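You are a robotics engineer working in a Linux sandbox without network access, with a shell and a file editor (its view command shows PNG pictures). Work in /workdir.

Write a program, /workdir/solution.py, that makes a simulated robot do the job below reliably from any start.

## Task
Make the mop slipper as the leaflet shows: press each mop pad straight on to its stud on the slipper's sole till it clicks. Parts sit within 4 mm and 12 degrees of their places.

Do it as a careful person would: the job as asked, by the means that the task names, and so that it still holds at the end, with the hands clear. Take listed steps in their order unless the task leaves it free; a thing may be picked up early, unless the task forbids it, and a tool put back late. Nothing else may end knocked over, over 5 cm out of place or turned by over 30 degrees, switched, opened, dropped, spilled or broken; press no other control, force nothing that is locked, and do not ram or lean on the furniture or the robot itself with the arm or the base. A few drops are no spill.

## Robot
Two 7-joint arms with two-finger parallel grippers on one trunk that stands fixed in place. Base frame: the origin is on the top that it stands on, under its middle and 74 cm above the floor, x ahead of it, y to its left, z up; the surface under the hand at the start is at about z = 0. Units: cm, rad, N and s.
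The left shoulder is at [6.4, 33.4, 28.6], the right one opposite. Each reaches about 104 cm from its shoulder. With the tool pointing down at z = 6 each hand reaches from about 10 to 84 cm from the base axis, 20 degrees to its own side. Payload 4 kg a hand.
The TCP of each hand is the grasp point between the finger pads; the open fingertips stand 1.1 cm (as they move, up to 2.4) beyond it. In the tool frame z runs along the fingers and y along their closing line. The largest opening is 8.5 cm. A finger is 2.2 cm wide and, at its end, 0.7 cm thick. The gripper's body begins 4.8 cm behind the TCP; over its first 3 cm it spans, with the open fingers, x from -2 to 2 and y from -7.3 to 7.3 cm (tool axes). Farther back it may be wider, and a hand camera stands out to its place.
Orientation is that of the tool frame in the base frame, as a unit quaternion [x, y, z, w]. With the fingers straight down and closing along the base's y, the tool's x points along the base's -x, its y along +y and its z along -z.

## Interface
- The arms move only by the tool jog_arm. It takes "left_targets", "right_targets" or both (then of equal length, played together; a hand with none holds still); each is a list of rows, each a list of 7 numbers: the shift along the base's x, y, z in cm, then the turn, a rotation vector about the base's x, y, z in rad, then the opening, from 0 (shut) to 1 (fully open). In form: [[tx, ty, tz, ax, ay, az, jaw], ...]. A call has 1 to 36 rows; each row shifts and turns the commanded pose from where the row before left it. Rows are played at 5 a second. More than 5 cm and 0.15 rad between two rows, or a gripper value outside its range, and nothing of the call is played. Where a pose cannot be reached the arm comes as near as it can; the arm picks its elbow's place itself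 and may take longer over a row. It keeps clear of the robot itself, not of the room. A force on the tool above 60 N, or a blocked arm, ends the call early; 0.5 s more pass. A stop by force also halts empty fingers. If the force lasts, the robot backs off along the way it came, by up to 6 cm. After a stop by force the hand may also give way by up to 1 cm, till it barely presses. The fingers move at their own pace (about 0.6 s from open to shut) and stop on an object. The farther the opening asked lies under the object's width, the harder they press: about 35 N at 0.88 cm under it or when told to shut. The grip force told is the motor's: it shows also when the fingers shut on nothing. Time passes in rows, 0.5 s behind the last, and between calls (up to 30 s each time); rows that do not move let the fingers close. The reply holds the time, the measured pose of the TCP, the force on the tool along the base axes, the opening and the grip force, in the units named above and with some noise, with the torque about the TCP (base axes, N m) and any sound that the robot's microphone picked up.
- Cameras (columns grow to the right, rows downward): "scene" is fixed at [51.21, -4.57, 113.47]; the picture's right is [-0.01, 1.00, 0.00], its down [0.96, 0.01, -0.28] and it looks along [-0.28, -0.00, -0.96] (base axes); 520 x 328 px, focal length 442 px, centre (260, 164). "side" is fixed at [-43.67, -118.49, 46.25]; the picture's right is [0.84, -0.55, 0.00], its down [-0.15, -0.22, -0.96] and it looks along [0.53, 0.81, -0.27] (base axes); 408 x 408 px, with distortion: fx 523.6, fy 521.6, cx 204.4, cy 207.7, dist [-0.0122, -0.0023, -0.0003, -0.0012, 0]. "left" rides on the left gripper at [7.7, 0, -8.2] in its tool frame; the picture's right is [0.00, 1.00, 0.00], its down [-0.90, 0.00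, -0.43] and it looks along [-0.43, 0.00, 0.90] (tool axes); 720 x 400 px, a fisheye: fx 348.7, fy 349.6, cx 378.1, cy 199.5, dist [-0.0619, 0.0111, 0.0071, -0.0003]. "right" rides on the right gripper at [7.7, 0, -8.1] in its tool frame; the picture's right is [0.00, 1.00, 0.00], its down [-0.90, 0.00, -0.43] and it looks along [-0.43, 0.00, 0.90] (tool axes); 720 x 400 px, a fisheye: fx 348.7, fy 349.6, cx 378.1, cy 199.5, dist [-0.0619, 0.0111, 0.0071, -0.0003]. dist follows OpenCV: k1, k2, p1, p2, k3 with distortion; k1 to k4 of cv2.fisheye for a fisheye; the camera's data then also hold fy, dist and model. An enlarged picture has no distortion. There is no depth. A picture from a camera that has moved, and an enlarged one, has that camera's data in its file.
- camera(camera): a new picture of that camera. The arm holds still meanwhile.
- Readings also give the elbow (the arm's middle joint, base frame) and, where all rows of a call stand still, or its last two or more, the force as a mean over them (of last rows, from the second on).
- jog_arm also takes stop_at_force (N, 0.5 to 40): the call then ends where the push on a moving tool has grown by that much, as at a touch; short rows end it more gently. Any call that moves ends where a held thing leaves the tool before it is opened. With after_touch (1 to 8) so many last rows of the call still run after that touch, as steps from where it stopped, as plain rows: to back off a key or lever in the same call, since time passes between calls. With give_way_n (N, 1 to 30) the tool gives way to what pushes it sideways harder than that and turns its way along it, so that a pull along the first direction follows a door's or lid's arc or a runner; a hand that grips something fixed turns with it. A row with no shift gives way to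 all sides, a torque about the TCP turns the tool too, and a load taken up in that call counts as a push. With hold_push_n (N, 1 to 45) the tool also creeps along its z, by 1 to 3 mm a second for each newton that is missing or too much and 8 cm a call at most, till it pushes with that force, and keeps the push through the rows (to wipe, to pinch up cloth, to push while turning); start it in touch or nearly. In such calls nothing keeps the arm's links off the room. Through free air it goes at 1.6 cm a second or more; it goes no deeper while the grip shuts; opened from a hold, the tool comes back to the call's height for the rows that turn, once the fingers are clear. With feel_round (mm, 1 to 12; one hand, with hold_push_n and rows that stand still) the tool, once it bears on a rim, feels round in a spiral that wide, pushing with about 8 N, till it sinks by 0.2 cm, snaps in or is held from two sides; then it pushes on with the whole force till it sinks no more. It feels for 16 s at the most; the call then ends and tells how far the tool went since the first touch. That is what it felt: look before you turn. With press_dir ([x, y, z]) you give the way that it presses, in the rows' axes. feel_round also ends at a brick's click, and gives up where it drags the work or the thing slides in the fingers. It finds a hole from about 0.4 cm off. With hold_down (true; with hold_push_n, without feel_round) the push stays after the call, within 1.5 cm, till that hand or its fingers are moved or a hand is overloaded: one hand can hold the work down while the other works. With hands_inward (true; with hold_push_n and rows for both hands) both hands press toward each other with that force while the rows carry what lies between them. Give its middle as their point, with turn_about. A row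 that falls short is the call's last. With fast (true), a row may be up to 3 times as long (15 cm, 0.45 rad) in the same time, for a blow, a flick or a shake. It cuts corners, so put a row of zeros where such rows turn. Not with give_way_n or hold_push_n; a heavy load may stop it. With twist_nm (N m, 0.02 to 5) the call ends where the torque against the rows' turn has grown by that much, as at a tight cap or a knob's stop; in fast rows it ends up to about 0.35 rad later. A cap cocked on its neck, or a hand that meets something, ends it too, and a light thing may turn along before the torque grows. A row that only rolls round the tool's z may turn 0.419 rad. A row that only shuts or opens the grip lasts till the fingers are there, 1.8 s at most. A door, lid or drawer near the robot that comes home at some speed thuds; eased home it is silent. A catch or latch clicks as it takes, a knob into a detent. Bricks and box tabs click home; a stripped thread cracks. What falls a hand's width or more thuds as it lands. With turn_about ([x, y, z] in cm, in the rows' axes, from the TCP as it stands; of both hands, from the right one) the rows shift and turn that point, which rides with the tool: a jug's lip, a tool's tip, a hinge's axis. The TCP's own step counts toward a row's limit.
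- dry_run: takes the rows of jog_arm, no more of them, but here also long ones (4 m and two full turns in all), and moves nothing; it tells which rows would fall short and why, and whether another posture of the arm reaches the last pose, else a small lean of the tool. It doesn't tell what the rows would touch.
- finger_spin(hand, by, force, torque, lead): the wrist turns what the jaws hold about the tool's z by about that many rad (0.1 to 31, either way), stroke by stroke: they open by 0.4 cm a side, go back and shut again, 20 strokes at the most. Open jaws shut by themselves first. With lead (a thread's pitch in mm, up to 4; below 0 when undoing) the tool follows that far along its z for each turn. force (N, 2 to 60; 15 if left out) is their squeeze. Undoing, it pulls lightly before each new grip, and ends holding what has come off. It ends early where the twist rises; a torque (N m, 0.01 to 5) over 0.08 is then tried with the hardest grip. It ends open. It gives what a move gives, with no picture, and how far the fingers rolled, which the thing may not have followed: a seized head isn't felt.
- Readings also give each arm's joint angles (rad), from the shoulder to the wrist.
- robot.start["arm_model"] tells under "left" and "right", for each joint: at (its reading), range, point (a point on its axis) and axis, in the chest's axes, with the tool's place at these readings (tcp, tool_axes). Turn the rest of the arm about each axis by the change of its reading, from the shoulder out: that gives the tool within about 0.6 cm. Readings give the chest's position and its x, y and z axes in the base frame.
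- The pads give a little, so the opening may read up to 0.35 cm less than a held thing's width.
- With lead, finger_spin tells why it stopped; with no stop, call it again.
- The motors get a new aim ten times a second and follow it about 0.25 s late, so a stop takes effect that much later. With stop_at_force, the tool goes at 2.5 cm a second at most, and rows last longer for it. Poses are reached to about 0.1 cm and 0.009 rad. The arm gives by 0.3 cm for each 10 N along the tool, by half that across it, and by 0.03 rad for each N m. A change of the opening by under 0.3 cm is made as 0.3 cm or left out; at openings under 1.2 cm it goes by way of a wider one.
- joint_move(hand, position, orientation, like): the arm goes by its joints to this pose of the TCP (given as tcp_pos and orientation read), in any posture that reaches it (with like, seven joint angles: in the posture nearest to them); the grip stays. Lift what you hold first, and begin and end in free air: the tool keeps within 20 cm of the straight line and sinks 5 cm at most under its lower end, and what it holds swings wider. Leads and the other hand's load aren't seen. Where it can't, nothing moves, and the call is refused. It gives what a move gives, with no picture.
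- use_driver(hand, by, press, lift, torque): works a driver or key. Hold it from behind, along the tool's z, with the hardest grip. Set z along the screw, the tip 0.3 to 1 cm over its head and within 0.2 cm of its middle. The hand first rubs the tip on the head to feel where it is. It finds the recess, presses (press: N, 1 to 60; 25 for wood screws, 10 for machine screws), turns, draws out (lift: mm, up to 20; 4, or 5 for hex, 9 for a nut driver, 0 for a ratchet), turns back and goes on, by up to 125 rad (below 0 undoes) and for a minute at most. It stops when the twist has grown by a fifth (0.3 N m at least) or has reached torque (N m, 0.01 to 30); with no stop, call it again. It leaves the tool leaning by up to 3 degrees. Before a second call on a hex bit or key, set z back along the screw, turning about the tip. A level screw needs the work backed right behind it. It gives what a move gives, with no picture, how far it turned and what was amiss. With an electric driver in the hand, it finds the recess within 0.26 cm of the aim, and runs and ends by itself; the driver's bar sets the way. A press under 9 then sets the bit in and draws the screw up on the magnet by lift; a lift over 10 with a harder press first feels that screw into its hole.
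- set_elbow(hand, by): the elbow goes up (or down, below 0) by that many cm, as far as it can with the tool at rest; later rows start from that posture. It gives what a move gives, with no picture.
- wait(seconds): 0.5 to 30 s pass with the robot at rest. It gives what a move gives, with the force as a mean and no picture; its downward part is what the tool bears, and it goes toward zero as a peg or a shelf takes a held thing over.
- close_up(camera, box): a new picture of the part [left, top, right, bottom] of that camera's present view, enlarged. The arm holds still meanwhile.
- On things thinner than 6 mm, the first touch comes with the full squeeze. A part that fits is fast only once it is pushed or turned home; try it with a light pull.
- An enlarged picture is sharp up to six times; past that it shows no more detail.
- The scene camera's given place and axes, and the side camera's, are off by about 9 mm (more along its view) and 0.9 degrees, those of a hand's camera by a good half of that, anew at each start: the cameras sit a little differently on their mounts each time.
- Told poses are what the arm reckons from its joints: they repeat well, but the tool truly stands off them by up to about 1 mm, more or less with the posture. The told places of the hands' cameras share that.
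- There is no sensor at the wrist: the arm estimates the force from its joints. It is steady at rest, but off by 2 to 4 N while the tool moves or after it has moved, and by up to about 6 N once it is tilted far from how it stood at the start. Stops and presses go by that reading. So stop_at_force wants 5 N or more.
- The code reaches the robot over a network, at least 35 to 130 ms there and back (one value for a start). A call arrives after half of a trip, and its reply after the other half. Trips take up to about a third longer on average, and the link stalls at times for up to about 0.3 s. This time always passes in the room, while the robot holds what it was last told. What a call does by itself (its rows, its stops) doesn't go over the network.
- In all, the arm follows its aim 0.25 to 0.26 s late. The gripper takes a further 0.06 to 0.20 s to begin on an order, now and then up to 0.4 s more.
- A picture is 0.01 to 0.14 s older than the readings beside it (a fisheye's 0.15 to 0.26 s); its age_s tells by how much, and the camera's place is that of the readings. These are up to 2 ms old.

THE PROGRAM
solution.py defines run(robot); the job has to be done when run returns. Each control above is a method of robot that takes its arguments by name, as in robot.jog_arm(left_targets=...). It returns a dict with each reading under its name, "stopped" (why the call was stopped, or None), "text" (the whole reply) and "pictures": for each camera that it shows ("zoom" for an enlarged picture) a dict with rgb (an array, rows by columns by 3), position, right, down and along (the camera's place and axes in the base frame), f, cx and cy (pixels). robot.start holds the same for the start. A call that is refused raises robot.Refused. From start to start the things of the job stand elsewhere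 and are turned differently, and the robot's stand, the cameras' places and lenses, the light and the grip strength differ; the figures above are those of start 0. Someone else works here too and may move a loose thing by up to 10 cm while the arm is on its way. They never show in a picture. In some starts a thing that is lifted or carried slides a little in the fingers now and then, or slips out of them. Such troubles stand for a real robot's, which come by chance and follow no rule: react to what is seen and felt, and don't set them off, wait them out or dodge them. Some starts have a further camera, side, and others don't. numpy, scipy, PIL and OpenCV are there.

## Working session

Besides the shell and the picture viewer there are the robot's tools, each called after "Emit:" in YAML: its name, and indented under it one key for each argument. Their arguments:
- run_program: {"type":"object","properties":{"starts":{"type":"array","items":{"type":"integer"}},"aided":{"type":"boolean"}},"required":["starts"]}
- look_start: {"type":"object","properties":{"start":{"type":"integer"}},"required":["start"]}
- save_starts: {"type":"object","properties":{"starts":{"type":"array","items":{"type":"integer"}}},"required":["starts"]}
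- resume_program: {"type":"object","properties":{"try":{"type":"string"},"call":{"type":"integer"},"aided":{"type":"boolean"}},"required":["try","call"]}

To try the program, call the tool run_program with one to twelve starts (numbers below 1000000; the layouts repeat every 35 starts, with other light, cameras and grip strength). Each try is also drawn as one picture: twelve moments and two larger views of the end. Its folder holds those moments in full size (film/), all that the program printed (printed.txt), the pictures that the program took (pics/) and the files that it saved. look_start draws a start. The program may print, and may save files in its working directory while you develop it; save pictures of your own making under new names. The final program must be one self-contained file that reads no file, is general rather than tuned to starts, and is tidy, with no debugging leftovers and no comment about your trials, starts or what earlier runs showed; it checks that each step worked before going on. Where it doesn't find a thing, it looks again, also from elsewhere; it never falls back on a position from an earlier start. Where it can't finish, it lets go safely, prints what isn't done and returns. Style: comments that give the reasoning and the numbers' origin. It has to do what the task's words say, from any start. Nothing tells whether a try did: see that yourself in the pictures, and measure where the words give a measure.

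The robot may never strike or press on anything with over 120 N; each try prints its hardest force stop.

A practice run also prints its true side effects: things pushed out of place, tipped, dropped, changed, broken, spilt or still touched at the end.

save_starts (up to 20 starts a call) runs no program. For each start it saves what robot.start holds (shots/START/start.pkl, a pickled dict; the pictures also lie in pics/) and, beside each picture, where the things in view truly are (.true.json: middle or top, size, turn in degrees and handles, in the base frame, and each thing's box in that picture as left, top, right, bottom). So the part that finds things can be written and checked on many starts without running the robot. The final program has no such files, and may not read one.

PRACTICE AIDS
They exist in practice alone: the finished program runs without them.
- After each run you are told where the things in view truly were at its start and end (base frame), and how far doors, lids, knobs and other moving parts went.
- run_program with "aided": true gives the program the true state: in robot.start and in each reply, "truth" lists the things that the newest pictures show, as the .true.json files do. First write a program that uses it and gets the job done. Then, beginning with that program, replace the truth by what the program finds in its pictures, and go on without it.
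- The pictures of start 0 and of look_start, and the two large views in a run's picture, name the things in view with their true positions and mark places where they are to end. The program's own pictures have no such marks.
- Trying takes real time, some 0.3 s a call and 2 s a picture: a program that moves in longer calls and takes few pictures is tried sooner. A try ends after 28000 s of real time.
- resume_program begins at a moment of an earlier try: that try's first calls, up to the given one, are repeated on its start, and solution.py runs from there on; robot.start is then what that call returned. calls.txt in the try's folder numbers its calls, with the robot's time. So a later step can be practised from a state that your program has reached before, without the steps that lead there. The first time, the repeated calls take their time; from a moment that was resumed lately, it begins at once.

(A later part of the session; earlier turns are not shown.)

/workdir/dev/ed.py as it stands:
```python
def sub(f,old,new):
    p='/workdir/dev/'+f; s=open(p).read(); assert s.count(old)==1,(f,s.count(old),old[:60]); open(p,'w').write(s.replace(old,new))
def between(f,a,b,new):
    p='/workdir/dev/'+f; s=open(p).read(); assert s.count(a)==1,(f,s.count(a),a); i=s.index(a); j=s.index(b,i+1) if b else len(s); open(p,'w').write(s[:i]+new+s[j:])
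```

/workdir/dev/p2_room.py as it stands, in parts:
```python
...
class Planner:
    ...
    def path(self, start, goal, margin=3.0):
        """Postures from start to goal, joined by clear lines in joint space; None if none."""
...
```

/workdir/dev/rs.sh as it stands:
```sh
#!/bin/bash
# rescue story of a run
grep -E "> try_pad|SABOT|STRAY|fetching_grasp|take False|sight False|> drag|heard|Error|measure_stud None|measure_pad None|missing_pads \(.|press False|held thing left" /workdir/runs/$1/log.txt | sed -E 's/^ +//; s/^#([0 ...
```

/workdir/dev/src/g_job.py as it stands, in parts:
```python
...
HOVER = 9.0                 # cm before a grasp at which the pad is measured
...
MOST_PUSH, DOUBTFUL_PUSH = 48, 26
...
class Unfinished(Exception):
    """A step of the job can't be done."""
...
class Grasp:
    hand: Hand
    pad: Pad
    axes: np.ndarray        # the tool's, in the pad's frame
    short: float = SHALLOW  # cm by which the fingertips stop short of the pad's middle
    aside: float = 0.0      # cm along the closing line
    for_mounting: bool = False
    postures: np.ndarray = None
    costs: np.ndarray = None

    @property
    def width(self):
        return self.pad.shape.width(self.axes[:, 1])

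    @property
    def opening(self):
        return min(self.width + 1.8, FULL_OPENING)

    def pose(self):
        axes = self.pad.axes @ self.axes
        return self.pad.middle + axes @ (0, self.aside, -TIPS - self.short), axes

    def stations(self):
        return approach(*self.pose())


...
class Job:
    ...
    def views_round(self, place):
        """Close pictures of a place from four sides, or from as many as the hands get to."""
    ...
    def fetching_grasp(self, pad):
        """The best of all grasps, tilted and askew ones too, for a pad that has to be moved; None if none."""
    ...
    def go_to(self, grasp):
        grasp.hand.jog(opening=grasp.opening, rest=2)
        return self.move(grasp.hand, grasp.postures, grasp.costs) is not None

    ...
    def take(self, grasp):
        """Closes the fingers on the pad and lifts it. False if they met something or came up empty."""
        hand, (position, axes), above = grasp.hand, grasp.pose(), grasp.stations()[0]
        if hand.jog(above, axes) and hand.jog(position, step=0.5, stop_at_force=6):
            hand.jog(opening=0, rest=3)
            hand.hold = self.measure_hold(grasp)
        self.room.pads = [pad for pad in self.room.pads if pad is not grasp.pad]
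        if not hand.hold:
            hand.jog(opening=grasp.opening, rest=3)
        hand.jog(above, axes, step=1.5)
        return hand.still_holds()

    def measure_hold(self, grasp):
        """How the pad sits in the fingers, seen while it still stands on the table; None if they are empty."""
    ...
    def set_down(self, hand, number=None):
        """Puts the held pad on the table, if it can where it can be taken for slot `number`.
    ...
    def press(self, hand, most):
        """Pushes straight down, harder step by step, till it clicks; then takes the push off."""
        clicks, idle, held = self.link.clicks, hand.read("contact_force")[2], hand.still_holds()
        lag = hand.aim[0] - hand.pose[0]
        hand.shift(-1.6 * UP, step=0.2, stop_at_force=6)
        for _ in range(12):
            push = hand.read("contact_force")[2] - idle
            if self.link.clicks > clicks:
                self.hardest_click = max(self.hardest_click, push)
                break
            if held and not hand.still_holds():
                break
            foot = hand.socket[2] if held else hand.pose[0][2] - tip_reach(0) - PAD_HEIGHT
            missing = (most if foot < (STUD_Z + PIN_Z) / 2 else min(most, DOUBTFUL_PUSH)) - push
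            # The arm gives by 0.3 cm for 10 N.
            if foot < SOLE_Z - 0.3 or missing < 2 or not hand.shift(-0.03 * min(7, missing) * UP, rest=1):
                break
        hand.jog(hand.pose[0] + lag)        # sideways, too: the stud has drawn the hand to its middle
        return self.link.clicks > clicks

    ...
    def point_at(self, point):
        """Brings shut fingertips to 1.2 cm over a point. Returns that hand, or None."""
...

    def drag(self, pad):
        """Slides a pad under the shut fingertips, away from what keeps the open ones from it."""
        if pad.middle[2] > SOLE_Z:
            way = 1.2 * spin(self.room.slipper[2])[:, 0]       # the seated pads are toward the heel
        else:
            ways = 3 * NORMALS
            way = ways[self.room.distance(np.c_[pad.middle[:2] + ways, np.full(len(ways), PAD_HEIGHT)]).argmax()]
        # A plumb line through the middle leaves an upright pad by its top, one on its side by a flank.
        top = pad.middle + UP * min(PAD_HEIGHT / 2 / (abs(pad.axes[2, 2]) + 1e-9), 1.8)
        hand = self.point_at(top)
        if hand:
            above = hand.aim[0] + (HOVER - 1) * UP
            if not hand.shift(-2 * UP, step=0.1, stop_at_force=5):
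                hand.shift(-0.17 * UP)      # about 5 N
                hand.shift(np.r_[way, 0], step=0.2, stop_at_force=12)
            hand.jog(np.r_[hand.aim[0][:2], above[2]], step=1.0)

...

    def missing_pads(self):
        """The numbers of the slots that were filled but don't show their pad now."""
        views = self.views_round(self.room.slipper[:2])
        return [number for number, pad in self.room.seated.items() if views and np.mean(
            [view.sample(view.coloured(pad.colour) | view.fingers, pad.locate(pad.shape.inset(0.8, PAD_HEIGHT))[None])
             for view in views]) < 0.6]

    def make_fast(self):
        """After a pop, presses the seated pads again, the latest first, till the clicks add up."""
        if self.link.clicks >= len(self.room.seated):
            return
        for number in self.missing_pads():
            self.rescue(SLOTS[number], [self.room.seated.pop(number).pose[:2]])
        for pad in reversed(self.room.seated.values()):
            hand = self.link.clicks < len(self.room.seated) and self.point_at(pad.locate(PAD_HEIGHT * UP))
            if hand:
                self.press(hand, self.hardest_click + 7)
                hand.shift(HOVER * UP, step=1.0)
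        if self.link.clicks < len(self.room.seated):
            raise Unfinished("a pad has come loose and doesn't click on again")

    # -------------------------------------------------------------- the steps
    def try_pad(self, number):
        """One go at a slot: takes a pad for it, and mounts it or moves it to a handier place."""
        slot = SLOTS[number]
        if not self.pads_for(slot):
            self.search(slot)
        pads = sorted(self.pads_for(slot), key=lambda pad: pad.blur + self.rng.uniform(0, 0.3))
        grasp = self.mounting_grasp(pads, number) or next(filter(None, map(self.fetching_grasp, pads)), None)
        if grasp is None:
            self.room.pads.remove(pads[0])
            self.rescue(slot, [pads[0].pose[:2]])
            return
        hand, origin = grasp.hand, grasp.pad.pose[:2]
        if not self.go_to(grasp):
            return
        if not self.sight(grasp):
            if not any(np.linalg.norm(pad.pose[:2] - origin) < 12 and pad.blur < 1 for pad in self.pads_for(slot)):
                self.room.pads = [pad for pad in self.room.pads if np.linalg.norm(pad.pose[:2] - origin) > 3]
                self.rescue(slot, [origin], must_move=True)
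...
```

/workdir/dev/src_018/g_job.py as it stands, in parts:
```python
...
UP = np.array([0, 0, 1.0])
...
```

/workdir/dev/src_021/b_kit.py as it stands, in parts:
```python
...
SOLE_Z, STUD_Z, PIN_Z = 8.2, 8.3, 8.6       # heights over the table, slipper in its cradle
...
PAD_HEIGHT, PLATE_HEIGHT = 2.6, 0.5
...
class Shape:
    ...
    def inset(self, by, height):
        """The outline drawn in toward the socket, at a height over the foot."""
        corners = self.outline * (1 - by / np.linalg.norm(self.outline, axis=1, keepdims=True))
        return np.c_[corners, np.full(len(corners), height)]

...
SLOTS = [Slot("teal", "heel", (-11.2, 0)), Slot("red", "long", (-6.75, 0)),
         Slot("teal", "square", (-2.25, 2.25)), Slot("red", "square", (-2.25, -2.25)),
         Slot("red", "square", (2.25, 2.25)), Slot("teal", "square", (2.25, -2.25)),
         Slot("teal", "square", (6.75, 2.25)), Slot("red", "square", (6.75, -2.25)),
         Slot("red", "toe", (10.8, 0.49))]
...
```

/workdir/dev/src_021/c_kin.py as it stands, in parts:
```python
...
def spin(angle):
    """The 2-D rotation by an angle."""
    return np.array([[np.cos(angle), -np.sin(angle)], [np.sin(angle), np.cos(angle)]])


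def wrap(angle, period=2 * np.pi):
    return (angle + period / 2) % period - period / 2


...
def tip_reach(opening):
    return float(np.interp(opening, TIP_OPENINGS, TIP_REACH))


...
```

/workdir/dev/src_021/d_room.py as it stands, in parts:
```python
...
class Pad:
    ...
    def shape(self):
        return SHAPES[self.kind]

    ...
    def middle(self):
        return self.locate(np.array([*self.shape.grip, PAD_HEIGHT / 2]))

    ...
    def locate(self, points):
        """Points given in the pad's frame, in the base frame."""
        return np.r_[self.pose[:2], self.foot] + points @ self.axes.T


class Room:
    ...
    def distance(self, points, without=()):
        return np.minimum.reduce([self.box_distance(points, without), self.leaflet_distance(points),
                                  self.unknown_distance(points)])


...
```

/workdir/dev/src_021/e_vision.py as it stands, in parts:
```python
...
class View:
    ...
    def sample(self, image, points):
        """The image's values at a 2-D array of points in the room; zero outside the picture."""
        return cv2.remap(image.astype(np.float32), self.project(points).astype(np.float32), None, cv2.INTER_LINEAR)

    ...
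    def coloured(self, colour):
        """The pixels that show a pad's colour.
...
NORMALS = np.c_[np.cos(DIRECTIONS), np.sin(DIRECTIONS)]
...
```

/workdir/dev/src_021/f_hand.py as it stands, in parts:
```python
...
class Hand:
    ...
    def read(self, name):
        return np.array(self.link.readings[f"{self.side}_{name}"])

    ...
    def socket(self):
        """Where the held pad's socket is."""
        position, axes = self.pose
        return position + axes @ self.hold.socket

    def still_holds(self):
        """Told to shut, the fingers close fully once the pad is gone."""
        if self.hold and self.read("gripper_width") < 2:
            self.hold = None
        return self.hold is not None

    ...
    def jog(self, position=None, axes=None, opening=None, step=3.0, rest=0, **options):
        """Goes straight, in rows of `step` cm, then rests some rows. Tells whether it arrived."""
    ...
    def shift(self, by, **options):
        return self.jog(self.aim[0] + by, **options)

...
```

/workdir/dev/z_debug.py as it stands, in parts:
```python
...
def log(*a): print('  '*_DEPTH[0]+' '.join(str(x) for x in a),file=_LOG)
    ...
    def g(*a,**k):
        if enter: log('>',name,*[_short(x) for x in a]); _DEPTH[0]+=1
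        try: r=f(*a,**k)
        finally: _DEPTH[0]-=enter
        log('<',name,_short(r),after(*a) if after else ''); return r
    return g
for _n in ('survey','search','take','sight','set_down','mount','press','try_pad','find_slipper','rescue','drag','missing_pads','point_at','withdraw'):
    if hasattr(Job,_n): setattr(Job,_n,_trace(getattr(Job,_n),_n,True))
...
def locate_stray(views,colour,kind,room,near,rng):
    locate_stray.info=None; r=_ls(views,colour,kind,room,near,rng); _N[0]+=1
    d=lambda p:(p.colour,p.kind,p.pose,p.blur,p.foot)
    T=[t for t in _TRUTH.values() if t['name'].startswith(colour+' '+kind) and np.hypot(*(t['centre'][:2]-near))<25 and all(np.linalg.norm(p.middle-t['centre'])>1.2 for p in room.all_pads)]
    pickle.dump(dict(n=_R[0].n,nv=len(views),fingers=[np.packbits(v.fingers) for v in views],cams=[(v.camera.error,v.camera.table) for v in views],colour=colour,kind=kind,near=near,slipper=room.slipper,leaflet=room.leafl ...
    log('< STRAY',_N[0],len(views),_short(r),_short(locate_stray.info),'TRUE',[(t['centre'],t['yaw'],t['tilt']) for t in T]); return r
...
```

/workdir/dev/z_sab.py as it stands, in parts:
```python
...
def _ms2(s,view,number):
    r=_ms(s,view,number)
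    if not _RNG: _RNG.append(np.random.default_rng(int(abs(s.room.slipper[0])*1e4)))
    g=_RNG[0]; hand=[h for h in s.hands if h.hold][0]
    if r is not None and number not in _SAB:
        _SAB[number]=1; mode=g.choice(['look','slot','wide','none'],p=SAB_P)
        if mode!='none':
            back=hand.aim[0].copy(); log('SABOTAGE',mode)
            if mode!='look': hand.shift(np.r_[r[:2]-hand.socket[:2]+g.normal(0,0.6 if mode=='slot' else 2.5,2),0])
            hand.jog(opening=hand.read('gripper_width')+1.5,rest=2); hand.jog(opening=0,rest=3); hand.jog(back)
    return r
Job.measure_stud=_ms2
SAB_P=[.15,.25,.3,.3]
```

```bash
cd /workdir/dev; python3 - <<'E'
from ed import *
f='src/g_job.py'
between(f,'    def drag(self, pad):','    def missing_pads(self):','''    def push_home(self, pad, most):
        """Presses a pad that lies on its stud with the shut fingertips."""
        hand = self.point_at(pad.locate(PAD_HEIGHT * UP))
        if hand:
            self.press(hand, most)
            hand.shift(HOVER * UP, step=1.0)

    def drag(self, pad, way, turn=0.0):
        """Slides or turns a pad under the shut fingertips."""
        # A plumb line through the middle leaves an upright pad by its top, one on its side by a flank.
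        hand = self.point_at(pad.middle + UP * min(PAD_HEIGHT / 2 / (abs(pad.axes[2, 2]) + 1e-9), 1.8))
        if hand:
            above = hand.aim[0][2] + HOVER - 1
            if not hand.shift(-2 * UP, step=0.1, stop_at_force=5):
                hand.shift(-0.17 * UP)      # about 5 N
                axes = Rotation.from_euler("z", turn).as_matrix() @ hand.aim[1]
                hand.shift(np.r_[way, 0], axes=axes, step=0.2, stop_at_force=12)
            hand.jog(np.r_[hand.aim[0][:2], above], step=1.0)

    def way_out(self, pad):
        """A shift that takes a pad away from what keeps the open fingers from it."""
        if pad.middle[2] > SOLE_Z:
            return 1.2 * spin(self.room.slipper[2])[:, 0]      # the seated pads are toward the heel
        ways = 3 * NORMALS
        return ways[self.room.distance(np.c_[pad.middle[:2] + ways, np.full(len(ways), PAD_HEIGHT)]).argmax()]

    def rescue(self, number, places, must_move=False):
        """Looks at these places for a slot's pad that got away, and sees that it stands free on the table.

        One that has fallen with its socket over its own pin is turned straight and pressed on there.
        """
        slot, seat = SLOTS[number], self.seat(number)
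        for _ in range(len(places) + 9):
            if not places:
                return
            pad = locate_stray(self.views_round(places[0]), slot.colour, slot.kind, self.room, places[0], self.rng)
            if pad is None:
                places = [place for place in places if np.linalg.norm(place - places[0]) > 8]
                continue
            places = [pad.middle[:2]]
            self.room.visited += places
            on_pin = np.linalg.norm(pad.locate(UP / 2) - seat.locate(UP / 2)) < 0.45     # the fit's own error
            skew = wrap(seat.pose[2] - pad.pose[2], 2 * np.pi / pad.shape.symmetry)
            straight = abs(skew) < np.radians(6)                # half of what the task allows
            if on_pin and straight and self.link.clicks == len(self.room.seated):
                self.push_home(seat, MOST_PUSH)
            if on_pin and self.link.clicks > len(self.room.seated):
                self.room.seated[number] = seat
                return
            grasp = self.fetching_grasp(pad)
            if grasp and pad.stands and self.room.distance(pad.middle) > 4 and not must_move:
                self.room.pads.append(Pad(pad.colour, pad.kind, pad.pose, pad.blur))
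                return
            if grasp and self.go_to(grasp) and self.take(grasp):
                self.set_down(grasp.hand)
                places, must_move = [grasp.hand.pose[0][:2], self.room.slipper[:2]] + places, False
            elif on_pin and not straight:
                self.drag(pad, (0, 0), skew)
            else:
                self.drag(pad, self.way_out(pad))

''')
sub(f,'''        for number in self.missing_pads():
            self.rescue(SLOTS[number], [self.room.seated.pop(number).pose[:2]])
        for pad in reversed(self.room.seated.values()):
            hand = self.link.clicks < len(self.room.seated) and self.point_at(pad.locate(PAD_HEIGHT * UP))
            if hand:
                self.press(hand, self.hardest_click + 7)
                hand.shift(HOVER * UP, step=1.0)
''','''        self.inspect()
        for pad in reversed(self.room.seated.values()):
            if self.link.clicks < len(self.room.seated):
                self.push_home(pad, self.hardest_click + 7)
''')
sub(f,'''                for number in self.missing_pads():
                    self.rescue(SLOTS[number], [self.room.seated.pop(number).pose[:2]])
''','''                self.inspect()
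''')
between(f,'    def missing_pads(self):','    def make_fast(self):','''    def inspect(self):
        """Checks that each filled slot shows its pad's colour. One that doesn't is open again."""
        views = self.views_round(self.room.slipper[:2])
        for number, pad in list(self.room.seated.items()):
            top = pad.locate(pad.shape.inset(0.8, PAD_HEIGHT))[None]
            if views and np.mean([view.sample(view.coloured(pad.colour) | view.fingers, top) for view in views]) < 0.6:
                del self.room.seated[number]
                self.rescue(number, [pad.pose[:2]])

''')
import re
s=open(f).read(); s=s.replace('self.rescue(slot, ','self.rescue(number, '); open(f,'w').write(s)
sub('z_debug.py',"'missing_pads',","'inspect','push_home',")
sub('z_sab.py',"g.normal(0,0.6 if mode=='slot' else 2.5,2),0])","g.normal(0,g.choice([0.1,0.5]) if mode=='slot' else 2.5,2),-g.uniform(0,2)],axes=Rotation.from_euler('z',g.normal(0,0.12)).as_matrix()@hand.aim[1])")
sub('z_sab.py',"back=hand.aim[0].copy()","back=hand.aim")
sub('z_sab.py',"hand.jog(back)","hand.jog(hand.aim[0]+2*UP); hand.jog(*back)")
sub('z_sab.py',"[.15,.25,.3,.3]","[.1,.5,.15,.25]")
E
grep -n "rescue(" src/g_job.py; awk 'length>120{print FILENAME":"FNR": "length}' src/*.py; cat z_sab.py; ./build.sh "z_debug.py z_sab.py"; cd /tmp && python3 -c "
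import sys; sys.path.insert(0,'/workdir'); import solution; print('ok')"
```

```text
539:    def rescue(self, number, places, must_move=False):
581:                self.rescue(number, [pad.pose[:2]])
604:            self.rescue(number, [pads[0].pose[:2]])
612:                self.rescue(number, [origin], must_move=True)
619:            self.rescue(number, [self.seat(number).pose[:2]])
626:            self.rescue(number, [hand.pose[0][:2], self.room.slipper[:2], origin])

# ---- saboteur: lets pads go over the slipper
_ms=Job.measure_stud; _SAB={}; _RNG=[]
def _ms2(s,view,number):
    r=_ms(s,view,number)
    if not _RNG: _RNG.append(np.random.default_rng(int(abs(s.room.slipper[0])*1e4)))
    g=_RNG[0]; hand=[h for h in s.hands if h.hold][0]
    if r is not None and number not in _SAB:
        _SAB[number]=1; mode=g.choice(['look','slot','wide','none'],p=SAB_P)
        if mode!='none':
            back=hand.aim; log('SABOTAGE',mode)
            if mode!='look': hand.shift(np.r_[r[:2]-hand.socket[:2]+g.normal(0,g.choice([0.1,0.5]) if mode=='slot' else 2.5,2),-g.uniform(0,2)],axes=Rotation.from_euler('z',g.normal(0,0.12)).as_matrix()@hand.aim[1])
            hand.jog(opening=hand.read('gripper_width')+1.5,rest=2); hand.jog(opening=0,rest=3); hand.jog(hand.aim[0]+2*UP); hand.jog(*back)
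    return r
Job.measure_stud=_ms2
SAB_P=[.1,.5,.15,.25]
1779 ../solution.py
ok
```

Emit:
run_program:
  starts: [20]
  aided: true

```text
start 20: the program ran to its end; ended at 1478 s after 767 calls; force stops 0; side effects: none; picture: runs/023_start20/film.png
truly, at the start (base frame, cm): teal heel mop pad middle [25.1, 20.8, 1.3], turned -15.0 degrees; red long mop pad middle [35.2, 10.5, 1.3], turned -80.0 degrees; teal square mop pad middle [38.8, -66.1, 1.3], turned 161.0 degrees; red square mop pad middle [17.3, -4.0, 1.3], turned 65.0 degrees; red square mop pad middle [36.6, -50.3, 1.3], turned -26.0 degrees; teal square mop pad middle [11.3, 3.4, 1.3], turned 148.0 degrees; teal square mop pad middle [10.7, -61.8, 1.3], turned 29.0 degrees; red square mop pad middle [15.9, -47.3, 1.3], turned -116.0 degrees; red toe mop pad middle [42.1, -41.7, 1.3], turned -85.0 degrees; leaflet middle [58.7, -11.9, 13.3], turned -81.0 degrees; studded slipper middle [31.1, -20.0, 4.9], turned -88.0 degrees
truly, at the end (base frame, cm): teal heel mop pad middle [30.5, -8.8, 9.5], turned -86.0 degrees; red long mop pad middle [30.7, -13.5, 9.5], turned -88.0 degrees; teal square mop pad middle [38.8, -66.1, 1.3], turned 161.0 degrees; red square mop pad middle [20.8, 5.0, 1.3], turned -33.0 degrees; red square mop pad middle [28.8, -17.4, 9.8], turned 93.0 degrees; teal square mop pad middle [33.1, -17.9, 9.5], turned 92.0 degrees; teal square mop pad middle [10.7, -61.8, 1.3], turned 29.0 degrees; red square mop pad middle [15.9, -47.3, 1.3], turned -116.0 degrees; red toe mop pad middle [42.1, -41.7, 1.3], turned -85.0 degrees
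Stopped: a pad has come loose and doesn't click on again
Not done: the red square pad for the stud at (2.25, 2.25)
Not done: the teal square pad for the stud at (2.25, -2.25)
Not done: the teal square pad for the stud at (6.75, 2.25)
Not done: the red square pad for the stud at (6.75, -2.25)
Not done: the red toe pad for the stud at (10.8, 0.49)
```

```bash
cd /workdir/dev; sed -i 's/missing_pads \\(\./> inspect|> push_home/' rs.sh; ./rs.sh 023_start20 170
```

```text
> try_pad  0
< take False 
< STRAY 1 4 teal heel y-20 MID [17.2,14.6,1.3] TILT 1 None TRUE [([17.2,14.7,1.3],-20.0,0)]
< fetch l y[1.0,-0.0,0.0] z[0.0,0.3,-1.0] s0.0 a0.0 FETCH c-2.7] 
> try_pad  0
SABOTAGE slot
< STRAY 2 4 teal heel y-88 MID [29.3,-8.6,9.5] TILT 15 None TRUE [([29.3,-8.6,9.8],-87.0,8)]
< fetch r y[-1.0,0.0,0.0] z[-0.0,-0.3,-1.0] s0.0 a0.0 FETCH c-2.9] 
< STRAY 3 4 teal heel y-88 MID [21.0,8.3,1.3] TILT 1 None TRUE [([21.0,8.3,1.3],-89.0,0)]
< fetch l y[1.0,-0.0,0.0] z[0.0,0.0,-1.0] s0.0 a0.0 FETCH c-3.3] 
> try_pad  0
> try_pad  1
SABOTAGE slot
< STRAY 4 4 red long y-87 MID [29.0,-13.2,9.7] TILT 8 None TRUE [([29.0,-13.3,9.8],-88.0,6)]
< fetching_grasp None 
> drag  red long y-87 MID [29.0,-13.2,9.7] TILT 8 [0.05,-1.2]
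< STRAY 5 4 red long y-88 MID [29.0,-13.3,9.7] TILT 10 None TRUE [([29.0,-13.3,9.7],-88.0,6)]
< fetching_grasp None 
> drag  red long y-88 MID [29.0,-13.3,9.7] TILT 10 [0.05,-1.2]
< STRAY 6 4 red long y-88 MID [28.9,-13.4,9.7] TILT 9 None TRUE [([29.0,-13.4,9.7],-88.0,6)]
< fetching_grasp None 
> drag  red long y-88 MID [28.9,-13.4,9.7] TILT 9 [0.05,-1.2]
< STRAY 7 4 red long y92 MID [28.9,-13.4,9.7] TILT 10 None TRUE [([29.0,-13.5,9.7],-88.0,6)]
< fetching_grasp None 
> drag  red long y92 MID [28.9,-13.4,9.7] TILT 10 [0.05,-1.2]
< STRAY 8 4 red long y92 MID [28.9,-13.6,9.6] TILT 7 None TRUE [([29.0,-13.6,9.7],-87.0,6)]
< fetching_grasp None 
> drag  red long y92 MID [28.9,-13.6,9.6] TILT 7 [0.05,-1.2]
< STRAY 9 4 red long y92 MID [28.9,-13.6,9.7] TILT 7 None TRUE [([28.9,-13.6,9.7],-87.0,6)]
< fetching_grasp None 
> drag  red long y92 MID [28.9,-13.6,9.7] TILT 7 [0.05,-1.2]
< STRAY 10 4 red long y93 MID [28.8,-13.7,9.7] TILT 7 None TRUE [([28.9,-13.7,9.7],-87.0,6)]
< fetch l y[1.0,-0.0,0.0] z[-0.0,-0.7,-0.7] s0.7 a-0.5 FETCH c4.2] 
< take False 
> drag  red long y93 MID [28.8,-13.7,9.7] TILT 7 [0.05,-1.2]
< STRAY 11 4 red long y-86 MID [28.8,-13.7,9.6] TILT 7 None TRUE [([28.9,-13.7,9.7],-86.0,6)]
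< fetch r y[-1.0,0.0,0.0] z[0.0,0.0,-1.0] s0.7 a-0.5 FETCH c0.7] 
< take False 
> drag  red long y-86 MID [28.8,-13.7,9.6] TILT 7 [0.05,-1.2]
< STRAY 12 4 red long y-86 MID [28.8,-13.8,9.7] TILT 7 None TRUE [([28.8,-13.8,9.7],-86.0,6)]
< fetch r y[1.0,-0.0,0.0] z[0.0,0.0,-1.0] s0.7 a0.5 FETCH c0.3] 
< STRAY 13 4 red long y119 MID [24.1,7.6,1.3] TILT 1 None TRUE [([24.2,7.7,1.3],-60.0,0)]
< fetch l y[-1.0,0.0,0.0] z[0.0,0.0,-1.0] s0.0 a0.0 FETCH c-3.5] 
> try_pad  1
> try_pad  2
> try_pad  3
SABOTAGE wide
< STRAY 14 4 red square y-102 MID [22.3,-22.7,1.9] TILT 100 None TRUE [([22.3,-22.7,1.8],172.0,101)]
< fetch l y[-1.0,0.0,-0.0] z[-0.0,-1.0,-0.2] s0.0 a0.0 FETCH c-1.6] 
< STRAY 15 4 red square y-116 MID [8.9,-22.2,1.5] TILT 5 None TRUE [([8.9,-22.1,1.3],60.0,0)]
< fetch r y[-0.0,-1.0,0.0] z[0.5,-0.0,-0.8] s0.0 a0.0 FETCH c-1.4] 
> try_pad  3
> try_pad  4
< fetching_grasp G[right red square y-116 y[-0.0,-1.0,0.0] z[0.5,-0.0,-0.8] s0.0 a0.0 FETCH c-1.9] 
> try_pad  4
SABOTAGE wide
< STRAY 16 4 red square y-86 MID [28.7,-21.7,9.9] TILT 9 None TRUE [([28.8,-21.7,9.9],-88.0,3)]
< fetch r y[-0.0,-1.0,0.0] z[0.3,-0.0,-1.0] s0.0 a0.0 FETCH c-1.3] 
#677 heard: pop'
< STRAY 17 4 red square y148 MID [20.9,5.0,1.4] TILT 4 None TRUE [([20.8,5.0,1.3],-33.0,0)]
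< fetch l y[-1.0,0.0,0.0] z[0.0,0.0,-1.0] s0.0 a0.0 FETCH c-3.4] 
> inspect 
> push_home  red square (28.63 -18.09 -87.8) b0.00 26.80
< press False 
> push_home  teal square (33.13 -17.91 -87.8) b0.00 26.80
< press False 
> push_home  red long (30.71 -13.50 -87.8) b0.00 26.80
< press False 
> push_home  teal heel (30.53 -9.06 -87.8) b0.00 26.80
< press False 
```

```bash
cd /workdir/dev; awk '/STRAY 16/{p=1} /STRAY 17/{p=0} p' ../runs/023_start20/log.txt | cut -c1-200 | head -22; awk '/> push_home/{p=1} p' ../runs/023_start20/log.txt | grep -v "point_at" | cut -c1-130 | head -70; grep -n -m1 -A9 "> drag" ../runs/023_start20/log.txt | cut -c1-150; grep -m1 -B12 "take False" ../runs/023_start20/log.txt | cut -c1-200
```

```text
    < STRAY 16 4 red square (28.92 -21.67 -86.5) b0.20 MID [28.7, -21.7, 9.9] TILT 9 None TRUE [([28.8, -21.7, 9.9], -88.0, 3)]
    < fetching_grasp G[right red square (28.92 -21.67 -86.5) b0.20 MID [28.7, -21.7, 9.9] TILT 9 y[-0.0, -1.0, 0.0] z[0.3, -0.0, -1.0] s0.0 a0.0 FETCH c-1.3] 
    #672 jog r 1276.1 [39.78, -27.32, 25.09] F [-0.1, -0.9, -0.6] w 5.01 0.1  
    #673 joi r 1279.9 [26.91, -18.99, 20.57] F [1.0, 0.3, 0.6] w 5.01 0.1  
    > take  G[right red square (28.92 -21.67 -86.5) b0.20 MID [28.7, -21.7, 9.9] TILT 9 y[-0.0, -1.0, 0.0] z[0.3, -0.0, -1.0] s0.0 a0.0 FETCH c-1.3]
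      #674 jog r 1280.7 [26.89, -18.89, 20.55] F [-1.0, -0.2, 0.8] w 5.01 0.0  
      #675 jog r 1285.1 [28.37, -21.25, 12.07] F [-0.9, -0.1, 1.2] w 5.01 0.2  
      #676 jog r 1286.8 [28.37, -21.23, 12.09] F [-0.3, 0.3, 1.6] w 3.36 39.0  
      < measure_hold H[y [ 0. -1. -0.] socket [-0.46  0.03  3.53]] 
      #677 jog r 1288.8 [26.97, -18.95, 20.69] F [-1.4, -1.0, -0.1] w 3.33 38.6 ['heard: pop'] 
    < take True 
    > set_down  right
      #678 joi r 1291.0 [22.25, 1.76, 15.04] F [-1.2, -0.6, 2.3] w 3.33 39.0  
      #679 joi r 1292.1 [18.35, 6.54, 12.1] F [-0.2, -0.7, 0.3] w 3.33 38.4  
      #680 jog r 1297.9 [20.32, 5.36, 3.7] F [-1.1, -0.5, 0.4] w 3.33 39.3 ["stopped in row 23 (right hand): the force on the tool changed by as much as was asked; the commanded pose now lies on the r
      #681 jog r 1299.5 [20.35, 5.4, 3.7] F [-0.7, 0.0, -0.5] w 4.87 0.2  
      #682 jog r 1301.3 [18.24, 6.66, 12.05] F [-0.5, 0.5, 0.6] w 4.87 0.0  
    < set_down red square (21.00 5.00 -30.0) b0.30 
    #683 joi r 1304.1 [40.93, 0.34, 33.77] F [0.7, 0.1, 0.2] w 4.87 0.0  
    #684 joi r 1308.2 [43.67, -48.67, 38.81] F [-1.4, -1.0, -0.7] w 4.87 0.1  
    #685 joi r 1311.6 [11.97, -67.96, 46.0] F [-1.0, -0.6, 0.3] w 4.87 0.1  
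    #686 joi l 1314.1 [38.82, 37.39, 36.94] F [-1.9, 0.0, 0.4] w 5.43 0.0  
> push_home  red square (28.63 -18.09 -87.8) b0.00 26.80
    #721 jog r 1392.5 [25.76, -20.22, 25.1] F [0.6, -1.0, 0.0] w 0.0 31.2  
    #722 joi r 1393.6 [28.64, -18.1, 23.34] F [-1.7, -0.8, 0.0] w 0.0 31.4  
    #723 jog r 1398.3 [28.63, -18.05, 14.45] F [-0.7, -2.2, 1.3] w 0.0 30.7  
  > press  right 26.80
    #724 jog r 1400.2 [28.67, -18.1, 13.66] F [-1.8, -1.1, 3.8] w 0.0 30.9 ["stopped in row 7 (right hand): the force on the tool 
    #725 jog r 1401.3 [28.68, -18.09, 13.66] F [-2.1, -1.8, 7.4] w 0.0 31.3  
    #726 jog r 1402.3 [28.7, -18.12, 13.64] F [-3.1, -2.8, 12.8] w 0.0 31.1  
    #727 jog r 1403.3 [28.69, -18.1, 13.64] F [-3.0, -3.8, 18.3] w 0.0 31.3  
    #728 jog r 1404.3 [28.71, -18.15, 13.61] F [-3.4, -5.1, 23.2] w 0.0 31.1  
    #729 jog r 1405.4 [28.72, -18.19, 13.61] F [-3.7, -5.6, 26.7] w 0.0 31.0  
    #730 jog r 1406.2 [28.72, -18.22, 13.63] F [-2.2, -1.3, 4.0] w 0.0 30.8  
  < press False 
  #731 jog r 1408.8 [28.73, -18.19, 22.51] F [-1.3, -0.1, -1.4] w 0.0 31.3  
< push_home None 
> push_home  teal square (33.13 -17.91 -87.8) b0.00 26.80
    #732 jog r 1410.1 [28.72, -18.22, 22.46] F [-1.3, -0.1, -1.2] w 0.0 31.1  
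    #733 joi r 1411.4 [33.19, -17.92, 23.38] F [-1.0, 0.5, 0.3] w 0.0 31.4  
    #734 jog r 1416.0 [33.13, -17.87, 14.48] F [-1.2, -0.6, 1.2] w 0.0 31.3  
  > press  right 26.80
    #735 jog r 1418.3 [33.1, -17.89, 13.22] F [-0.9, 0.3, 2.1] w 0.0 30.9 ["stopped in row 8 (right hand): the force on the tool c
    #736 jog r 1419.4 [33.11, -17.88, 13.21] F [-1.7, -0.3, 6.7] w 0.0 28.9  
    #737 jog r 1420.4 [33.12, -17.88, 13.21] F [-2.5, -1.0, 12.0] w 0.0 28.8  
    #738 jog r 1421.5 [33.12, -17.88, 13.2] F [-3.7, -1.6, 17.4] w 0.0 28.5  
    #739 jog r 1422.5 [33.12, -17.88, 13.2] F [-4.7, -2.4, 22.5] w 0.0 28.7  
    #740 jog r 1423.5 [33.13, -17.88, 13.2] F [-5.8, -3.0, 27.8] w 0.0 28.3  
    #741 jog r 1424.3 [33.13, -17.89, 13.22] F [-2.0, 2.1, 4.6] w 0.0 28.6  
  < press False 
  #742 jog r 1426.8 [33.14, -17.94, 22.17] F [-0.8, -0.1, -0.1] w 0.0 31.5  
< push_home None 
> push_home  red long (30.71 -13.50 -87.8) b0.00 26.80
    #743 jog r 1428.0 [33.13, -17.96, 22.06] F [-0.6, -0.1, 0.0] w 0.0 31.3  
    #744 joi r 1429.4 [30.66, -13.43, 23.35] F [-0.6, 0.8, 0.7] w 0.0 31.6  
    #745 jog r 1433.8 [30.77, -13.53, 14.32] F [-0.9, -1.9, 0.9] w 0.0 30.8  
  > press  right 26.80
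    #746 jog r 1436.1 [30.74, -13.51, 13.22] F [0.8, 0.0, 1.4] w 0.0 31.1 ["stopped in row 8 (right hand): the force on the tool c
    #747 jog r 1437.1 [30.74, -13.51, 13.22] F [-0.1, -0.6, 6.0] w 0.0 28.9  
    #748 jog r 1438.2 [30.74, -13.51, 13.21] F [-1.1, -1.3, 11.2] w 0.0 29.0  
    #749 jog r 1439.2 [30.74, -13.51, 13.21] F [-2.1, -2.2, 16.3] w 0.0 29.3  
    #750 jog r 1440.2 [30.74, -13.51, 13.2] F [-3.0, -2.9, 21.4] w 0.0 29.2  
    #751 jog r 1441.2 [30.74, -13.51, 13.2] F [-4.0, -3.5, 26.6] w 0.0 29.2  
    #752 jog r 1442.0 [30.76, -13.51, 13.22] F [1.4, 0.4, 1.3] w 0.0 30.9  
  < press False 
  #753 jog r 1444.7 [30.67, -13.5, 22.23] F [-0.2, -1.2, -1.1] w 0.0 31.1  
< push_home None 
> push_home  teal heel (30.53 -9.06 -87.8) b0.00 26.80
    #754 jog r 1445.9 [30.66, -13.5, 22.24] F [-0.2, -1.1, -0.9] w 0.0 31.3  
    #755 joi r 1447.1 [30.57, -8.97, 23.38] F [-1.4, -1.5, 0.2] w 0.0 31.2  
    #756 jog r 1451.5 [30.55, -9.03, 14.38] F [-0.8, -0.1, 1.8] w 0.0 31.2  
  > press  right 26.80
    #757 jog r 1453.8 [30.57, -9.06, 13.21] F [-1.4, -0.9, 2.3] w 0.0 31.6 ["stopped in row 8 (right hand): the force on the tool 
    #758 jog r 1454.8 [30.58, -9.04, 13.21] F [-2.0, -1.5, 6.3] w 0.0 28.6  
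    #759 jog r 1455.8 [30.58, -9.04, 13.2] F [-2.7, -2.5, 11.3] w 0.0 29.0  
    #760 jog r 1456.8 [30.58, -9.04, 13.2] F [-3.7, -3.4, 16.0] w 0.0 28.8  
    #761 jog r 1457.8 [30.58, -9.04, 13.19] F [-4.5, -4.3, 20.9] w 0.0 29.1  
    #762 jog r 1458.9 [30.59, -9.04, 13.19] F [-5.3, -5.2, 25.8] w 0.0 28.9  
    #763 jog r 1459.9 [30.59, -9.04, 13.19] F [-5.8, -5.7, 28.4] w 0.0 29.5  
    #764 jog r 1460.7 [30.6, -9.1, 13.21] F [-1.6, -0.2, 2.2] w 0.0 30.9  
  < press False 
  #765 jog r 1463.3 [30.61, -9.08, 22.16] F [-0.5, 0.7, 1.3] w 0.0 31.7  
< push_home None 
> withdraw 
  #766 joi r 1470.5 [41.28, -45.01, 33.52] F [-0.1, 0.8, -0.4] w 0.0 31.5  
  #767 joi r 1477.7 [12.0, -67.95, 45.98] F [0.0, -0.6, 0.8] w 0.0 30.8  
< withdraw None 
334:    > drag  red long (29.19 -13.33 -87.5) b0.20 MID [29.0, -13.2, 9.7] TILT 8 [0.05, -1.2]
335-      > point_at  [29.02, -13.25, 11.04]
336-        #219 jog r 399.7 [19.12, -13.71, 25.08] F [-1.9, 0.4, 1.2] w 0.0 31.6  
337-        #220 joi r 401.3 [29.08, -13.22, 23.61] F [-1.7, -2.0, -0.3] w 0.0 31.1  
338-        #221 jog r 405.7 [29.0, -13.24, 14.58] F [0.6, -1.3, 0.6] w 0.0 32.2  
339-      < point_at right 
340-      #222 jog r 409.1 [29.03, -13.23, 13.57] F [-0.9, -0.5, 0.7] w 0.0 31.0 ["stopped in row 14 (right hand): the force on the tool changed by as
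341-      #223 jog r 409.9 [29.05, -13.18, 13.57] F [-2.3, -0.4, 5.5] w 0.0 31.3  
342-      #224 jog r 411.9 [29.2, -14.33, 13.54] F [0.3, 0.2, 3.2] w 0.0 31.3  
343-      #225 jog r 414.5 [29.07, -14.45, 22.58] F [-0.2, -1.9, 0.4] w 0.0 31.4  
  > sight  G[right teal heel (25.31 20.69 -16.3) b0.27 y[1.0, -0.0, 0.0] z[0.0, 0.0, -1.0] s0.7 a0.0 mount c3.4]
    #49 jog r 81.7 [25.11, 20.75, 13.18] F [0.8, -0.9, 0.0] w 5.43 0.0  
    #50 close_up right  
    < note_pads None red long (35.31 10.41 101.0) b0.21; red square (36.47 -50.32 62.7) b0.30; red square (15.77 -47.29 62.3) b0.29; red toe (41.98 -41.28 -84.8) b0.25; red square (17.24 -4.04 65.6) b
  < sight True 
  > take  G[right teal heel (25.19 20.71 -16.9) b0.05 y[1.0, -0.0, 0.0] z[0.0, 0.0, -1.0] s0.7 a0.0 mount c3.4]
    #51 jog r 82.9 [25.0, 20.82, 13.18] F [0.6, -0.1, -0.5] w 5.4 0.0  
    #52 jog r 87.3 [24.99, 20.75, 4.2] F [0.3, -0.9, 2.1] w 5.4 0.1  
    #53 jog r 89.3 [24.98, 20.76, 4.21] F [0.3, -0.9, 2.2] w 0.0 31.2  
    < measure_hold None 
    #54 jog r 91.2 [24.98, 20.76, 4.2] F [0.4, -0.9, 2.1] w 5.43 0.1  
    #55 jog r 93.2 [25.02, 20.74, 13.26] F [0.1, 0.3, -1.4] w 5.43 0.0  
  < take False 
```

```bash
cd /workdir/dev; sed -n 219,224p ../runs/023_start20/calls.txt | cut -c1-150; cat > ../solution.py <<'E'
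import numpy as np
F=open('log.txt','w',buffering=1)
def run(robot):
    S={'L':robot.start}
    def jog(d,n=1,**k):
        L=robot.jog_arm(right_targets=[[*(np.array(d,float)/n).tolist(),0,0,0,0]]*n,**k); S['L']=L
        print(d,n,L['right_tcp_pos'],L['right_contact_force'],bool(L['stopped']),[l for l in L['text'].split('\n') if 'heard' in l],file=F); return L
    def see(tag):
        L=robot.camera(camera='right'); print(tag,[(t['name'][:10],t['centre'],t['yaw'],t['tilt']) for t in L['truth'] if 'pad' in t['name'] and np.hypot(*(np.array(t['centre'][:2])-S['L']['right_tcp_pos'][:2]))<5],file=F)
    def stroke(deep,n,way):
        jog((0,0,-2),20,stop_at_force=5); jog((0,0,-deep)); jog((*way,0),n); jog((0,0,1.2),2); jog((-way[0],-way[1],0),2); see(f'== deep {deep} n {n}')
    see('start')
    stroke(.17,36,(0,-1.2)); stroke(.4,6,(0,-1.2)); stroke(.4,36,(0,-1.2))
    jog((0,0,5),3); p=np.array(S['L']['right_tcp_pos']); jog(((38.8,-66.1,p[2])-p).round(2),20); jog((0,0,round(6.1-p[2],2)),10)
    see('table'); stroke(.17,10,(0,1.5)); stroke(.4,10,(0,1.5))
E
```

```text
219 399.7 s jog_arm
220 401.3 s joint_move
221 405.7 s jog_arm
222 409.1 s jog_arm
223 409.9 s jog_arm
224 411.9 s jog_arm
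```

Emit:
resume_program:
  try: "023_start20"
  call: 221
  aided: true

```text
start 20: the program ran to its end; ended at 469 s after 35 calls; force stops 0; side effects: none; picture: runs/024_start20/film.png
truly, at the start (base frame, cm): teal heel mop pad middle [25.1, 20.8, 1.3], turned -15.0 degrees; red long mop pad middle [35.2, 10.5, 1.3], turned -80.0 degrees; teal square mop pad middle [38.8, -66.1, 1.3], turned 161.0 degrees; red square mop pad middle [17.3, -4.0, 1.3], turned 65.0 degrees; red square mop pad middle [36.6, -50.3, 1.3], turned -26.0 degrees; teal square mop pad middle [11.3, 3.4, 1.3], turned 148.0 degrees; teal square mop pad middle [10.7, -61.8, 1.3], turned 29.0 degrees; red square mop pad middle [15.9, -47.3, 1.3], turned -116.0 degrees; red toe mop pad middle [42.1, -41.7, 1.3], turned -85.0 degrees; leaflet middle [58.7, -11.9, 13.3], turned -81.0 degrees; studded slipper middle [31.1, -20.0, 4.9], turned -88.0 degrees
truly, at the end (base frame, cm): teal heel mop pad middle [30.5, -8.8, 9.5], turned -86.0 degrees; red long mop pad middle [28.9, -14.1, 9.7], turned -88.0 degrees; teal square mop pad middle [38.7, -63.3, 1.3], turned 161.0 degrees; red square mop pad middle [17.3, -4.0, 1.3], turned 65.0 degrees; red square mop pad middle [36.6, -50.3, 1.3], turned -26.0 degrees; teal square mop pad middle [11.3, 3.4, 1.3], turned 148.0 degrees; teal square mop pad middle [10.7, -61.8, 1.3], turned 29.0 degrees; red square mop pad middle [15.9, -47.3, 1.3], turned -116.0 degrees; red toe mop pad middle [42.1, -41.7, 1.3], turned -85.0 degrees; dark denim patch middle [36.5, -84.5, 1.9], turned -66.0 degrees; grey denim patch middle [47.5, -84.3, 1.9], turned -107.0 degrees; grey denim patch middle [25.7, -84.3, 1.9],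 turned -100.0 degrees; dark denim patch middle [37.1, -96.5, 1.9], turned -92.0 degrees; pale denim patch middle [48.2, -95.9, 1.9], turned -74.0 degrees; cream denim patch middle [26.3, -96.4, 1.9], turned -97.0 degrees; studded slipper middle [31.1, -20.2, 4.9], turned -88.0 degrees
```

```bash
cat /workdir/runs/024_start20/log.txt | cut -c1-170
```

```text
start [('teal heel ', [30.5, -8.8, 9.5], -87.0, 0), ('red long m', [29.0, -13.3, 9.8], -88.0, 6)]
(0, 0, -2) 20 [29.07, -13.24, 13.55] [0.5, 0.0, 1.8] True []
(0, 0, -0.17) 1 [29.08, -13.22, 13.55] [-0.3, -0.1, 4.1] False []
(0, -1.2, 0) 36 [29.08, -14.26, 13.53] [-0.5, -0.4, 2.9] False []
(0, 0, 1.2) 2 [28.97, -14.39, 14.61] [-0.4, 0.2, -0.8] False []
(0, 1.2, 0) 2 [29.03, -13.1, 14.55] [1.1, -1.3, -0.6] False []
== deep 0.17 n 36 [('teal heel ', [30.5, -8.8, 9.5], -86.0, 0), ('red long m', [28.9, -13.5, 9.7], -88.0, 6)]
(0, 0, -2) 20 [29.03, -13.12, 13.56] [-0.5, -0.3, 1.0] True []
(0, 0, -0.4) 1 [29.08, -13.07, 13.51] [-2.5, -0.2, 9.9] False []
(0, -1.2, 0) 6 [29.23, -14.11, 13.58] [-0.1, 2.6, 9.2] False []
(0, 0, 1.2) 2 [29.04, -14.29, 14.34] [-0.1, -0.1, -0.3] False []
(0, 1.2, 0) 2 [28.99, -13.14, 14.32] [0.6, -0.8, -1.2] False []
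== deep 0.4 n 6 [('teal heel ', [30.5, -8.8, 9.5], -86.0, 0), ('red long m', [28.9, -13.6, 9.7], -88.0, 6)]
(0, 0, -2) 20 [29.0, -13.07, 13.57] [-0.1, -0.5, 0.0] True []
(0, 0, -0.4) 1 [29.07, -13.0, 13.51] [-0.3, -0.1, 8.7] False []
(0, -1.2, 0) 36 [29.2, -13.91, 13.59] [-0.2, 2.5, 8.8] False []
(0, 0, 1.2) 2 [29.07, -14.21, 14.35] [-0.3, -1.2, -0.4] False []
(0, 1.2, 0) 2 [29.03, -13.04, 14.34] [-2.5, -2.3, -0.5] False []
== deep 0.4 n 36 [('teal heel ', [30.5, -8.8, 9.5], -86.0, 0), ('red long m', [28.9, -14.1, 9.7], -88.0, 6)]
(0, 0, 5) 3 [28.98, -13.06, 19.45] [0.7, -0.3, 0.5] False []
[  9.82 -53.04   0.  ] 20 [38.8, -66.08, 19.32] [-0.2, -0.4, -1.7] False []
(0, 0, np.float64(-13.35)) 10 [38.85, -65.96, 6.04] [-1.5, -1.0, -0.6] False []
table [('teal squar', [38.8, -66.1, 1.3], 161.0, 0)]
(0, 0, -2) 20 [38.86, -66.03, 4.98] [0.2, -0.6, 1.6] True []
(0, 0, -0.17) 1 [38.86, -66.05, 4.97] [-0.7, -0.2, 5.5] False []
(0, 1.5, 0) 10 [38.84, -64.66, 4.99] [0.2, -3.0, 3.4] False []
(0, 0, 1.2) 2 [38.8, -64.49, 6.03] [-1.0, -0.7, 0.2] False []
(0, -1.5, 0) 2 [38.82, -66.01, 6.02] [-1.5, -0.2, 0.8] False []
== deep 0.17 n 10 [('teal squar', [38.7, -64.6, 1.3], 161.0, 0)]
(0, 0, -2) 20 [38.84, -66.0, 4.98] [-0.8, -0.3, 1.3] True []
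(0, 0, -0.4) 1 [38.84, -66.0, 4.98] [-2.6, 0.8, 9.1] False []
(0, 1.5, 0) 10 [38.88, -64.85, 4.99] [0.2, -3.9, 6.6] False []
(0, 0, 1.2) 2 [38.83, -64.52, 5.81] [0.3, 0.2, -0.2] False []
(0, -1.5, 0) 2 [38.8, -65.97, 5.77] [-0.7, -1.1, 1.2] False []
== deep 0.4 n 10 [('teal squar', [38.7, -63.3, 1.3], 161.0, 0)]
```

```bash
cd /workdir/dev; python3 - <<'E'
from ed import *
f='src/g_job.py'
sub(f,'''                hand.shift(-0.17 * UP)      # about 5 N
''','''                hand.shift(-0.38 * UP)      # about 9 N: on the rubber sole the pad follows only a firm, slow stroke
''')
sub(f,"axes=axes, step=0.2, stop_at_force=12)","axes=axes, step=0.03, stop_at_force=12)")
sub(f,'''        if not hand.hold:
            hand.jog(opening=grasp.opening, rest=3)
        hand.jog(above, axes, step=1.5)
''','''        if not hand.hold:
            hand.jog(opening=grasp.opening, rest=3)
        elif not grasp.for_mounting:        # along leaning fingers the pad would be drawn into a neighbour
            hand.shift(PAD_HEIGHT * UP, step=1.0)
        hand.jog(above, axes, step=1.5)
''')
between(f,'    def push_home(self, pad, most):','    def drag(','''    def push_home(self, seat, most):
        """Presses on a slot with the shut fingertips. False if they don't feel a pad's top where a seated one has it."""
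        hand = self.point_at(seat.locate(PAD_HEIGHT * UP))
        if hand is None:
            return False
        self.press(hand, most)
        foot = hand.pad_foot
        hand.shift(HOVER * UP, step=1.0)
        return abs(foot - SOLE_Z) < (PIN_Z - SOLE_Z) / 2

''')
sub(f,'''            foot = hand.socket[2] if held else hand.pose[0][2] - tip_reach(0) - PAD_HEIGHT
            missing = (most if foot < (STUD_Z + PIN_Z) / 2 else min(most, DOUBTFUL_PUSH)) - push
            # The arm gives by 0.3 cm for 10 N.
            if foot < SOLE_Z - 0.3 or''','''            missing = (most if hand.pad_foot < (STUD_Z + PIN_Z) / 2 else min(most, DOUBTFUL_PUSH)) - push
            # The arm gives by 0.3 cm for 10 N.
            if hand.pad_foot < SOLE_Z - 0.3 or''')
sub('src/f_hand.py','''    def still_holds(self):''','''    @property
    def pad_foot(self):
        """The height of the held pad's foot, or of that of a pad under the shut fingertips."""
        return self.socket[2] if self.hold else self.pose[0][2] - tip_reach(0) - PAD_HEIGHT

    def still_holds(self):''')
between(f,'    def make_fast(self):','    # -------------------------------------------------------------- the steps','''    def reopen(self, number):
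        """Counts a slot as empty again, and looks for its pad."""
        self.rescue(number, [self.room.seated.pop(number).pose[:2]])

    def make_fast(self):
        """After a pop, presses the seated pads again, the latest first, till the clicks add up."""
        for number, seat in reversed(list(self.room.seated.items())):
            if self.link.clicks < len(self.room.seated) and not self.push_home(seat, self.hardest_click + 7):
                self.reopen(number)
        if self.link.clicks < len(self.room.seated):
            raise Unfinished("a pad has come loose and doesn't click on again")

''')
sub(f,'''                del self.room.seated[number]
                self.rescue(number, [pad.pose[:2]])
''','''                self.reopen(number)
''')
E
cat > z_sab.py <<'E'

# ---- saboteur: lets pads go over the slipper, and knocks seated ones loose
_ms=Job.measure_stud; _SAB={}; _RNG=[]
def _ms2(s,view,number):
    r=_ms(s,view,number)
    if not _RNG: _RNG.append(np.random.default_rng(int(abs(s.room.slipper[0])*1e4)))
    g=_RNG[0]; hand=[h for h in s.hands if h.hold][0]
    if r is not None and number not in _SAB:
        _SAB[number]=1; mode=g.choice(['look','slot','wide','none'],p=SAB_P)
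        if mode!='none':
            back=hand.aim; log('SABOTAGE',mode)
            if mode!='look': hand.shift(np.r_[r[:2]-hand.socket[:2]+g.normal(0,g.choice([0.03,0.03,0.4]) if mode=='slot' else 2.5,2),-g.uniform(0,2)],axes=Rotation.from_euler('z',g.normal(0,0.1)).as_matrix()@hand.aim[1],rest=2)
            if mode=='slot': hand.jog(opening=hand.read('gripper_width')+.4,rest=4)
            hand.jog(opening=hand.read('gripper_width')+1.5,rest=2); hand.jog(hand.aim[0]+2*UP); hand.jog(opening=0,rest=3); hand.jog(*back)
    return r
Job.measure_stud=_ms2
SAB_P=[.05,.4,.05,.5]
_mf=Job.make_fast
def _mf2(s):
    n=len(s.room.seated)
    if _RNG and n and ('pop',n) not in _SAB:
        _SAB['pop',n]=1; g=_RNG[0]
        if g.uniform()<0.2:
            k=max(s.room.seated); pad=s.room.seated[k]; log('SABOTAGE pop',k)
            hand=[h for h in s.hands if not h.resting][0]
            if hand.opening>2 and np.linalg.norm(hand.aim[0][:2]-pad.middle[:2])<1:
                hand.shift(-7*UP,step=.5,stop_at_force=6); o=hand.opening; hand.jog(opening=0,rest=3); hand.shift(.6*UP,step=.2); hand.shift(g.uniform(0,1)*UP,step=.2)
                hand.shift(g.choice([0,.5])*hand.aim[1][:,0]); hand.jog(opening=o,rest=3); hand.shift(6*UP)
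    _mf(s)
Job.make_fast=_mf2
E
awk 'length>120{print FILENAME":"FNR": "length}' src/*.py; ./build.sh "z_debug.py z_sab.py"; cd /tmp && python3 -c "
import sys; sys.path.insert(0,'/workdir'); import solution; print('ok')"
```

```text
src/g_job.py:515: 121
1802 ../solution.py
ok
```

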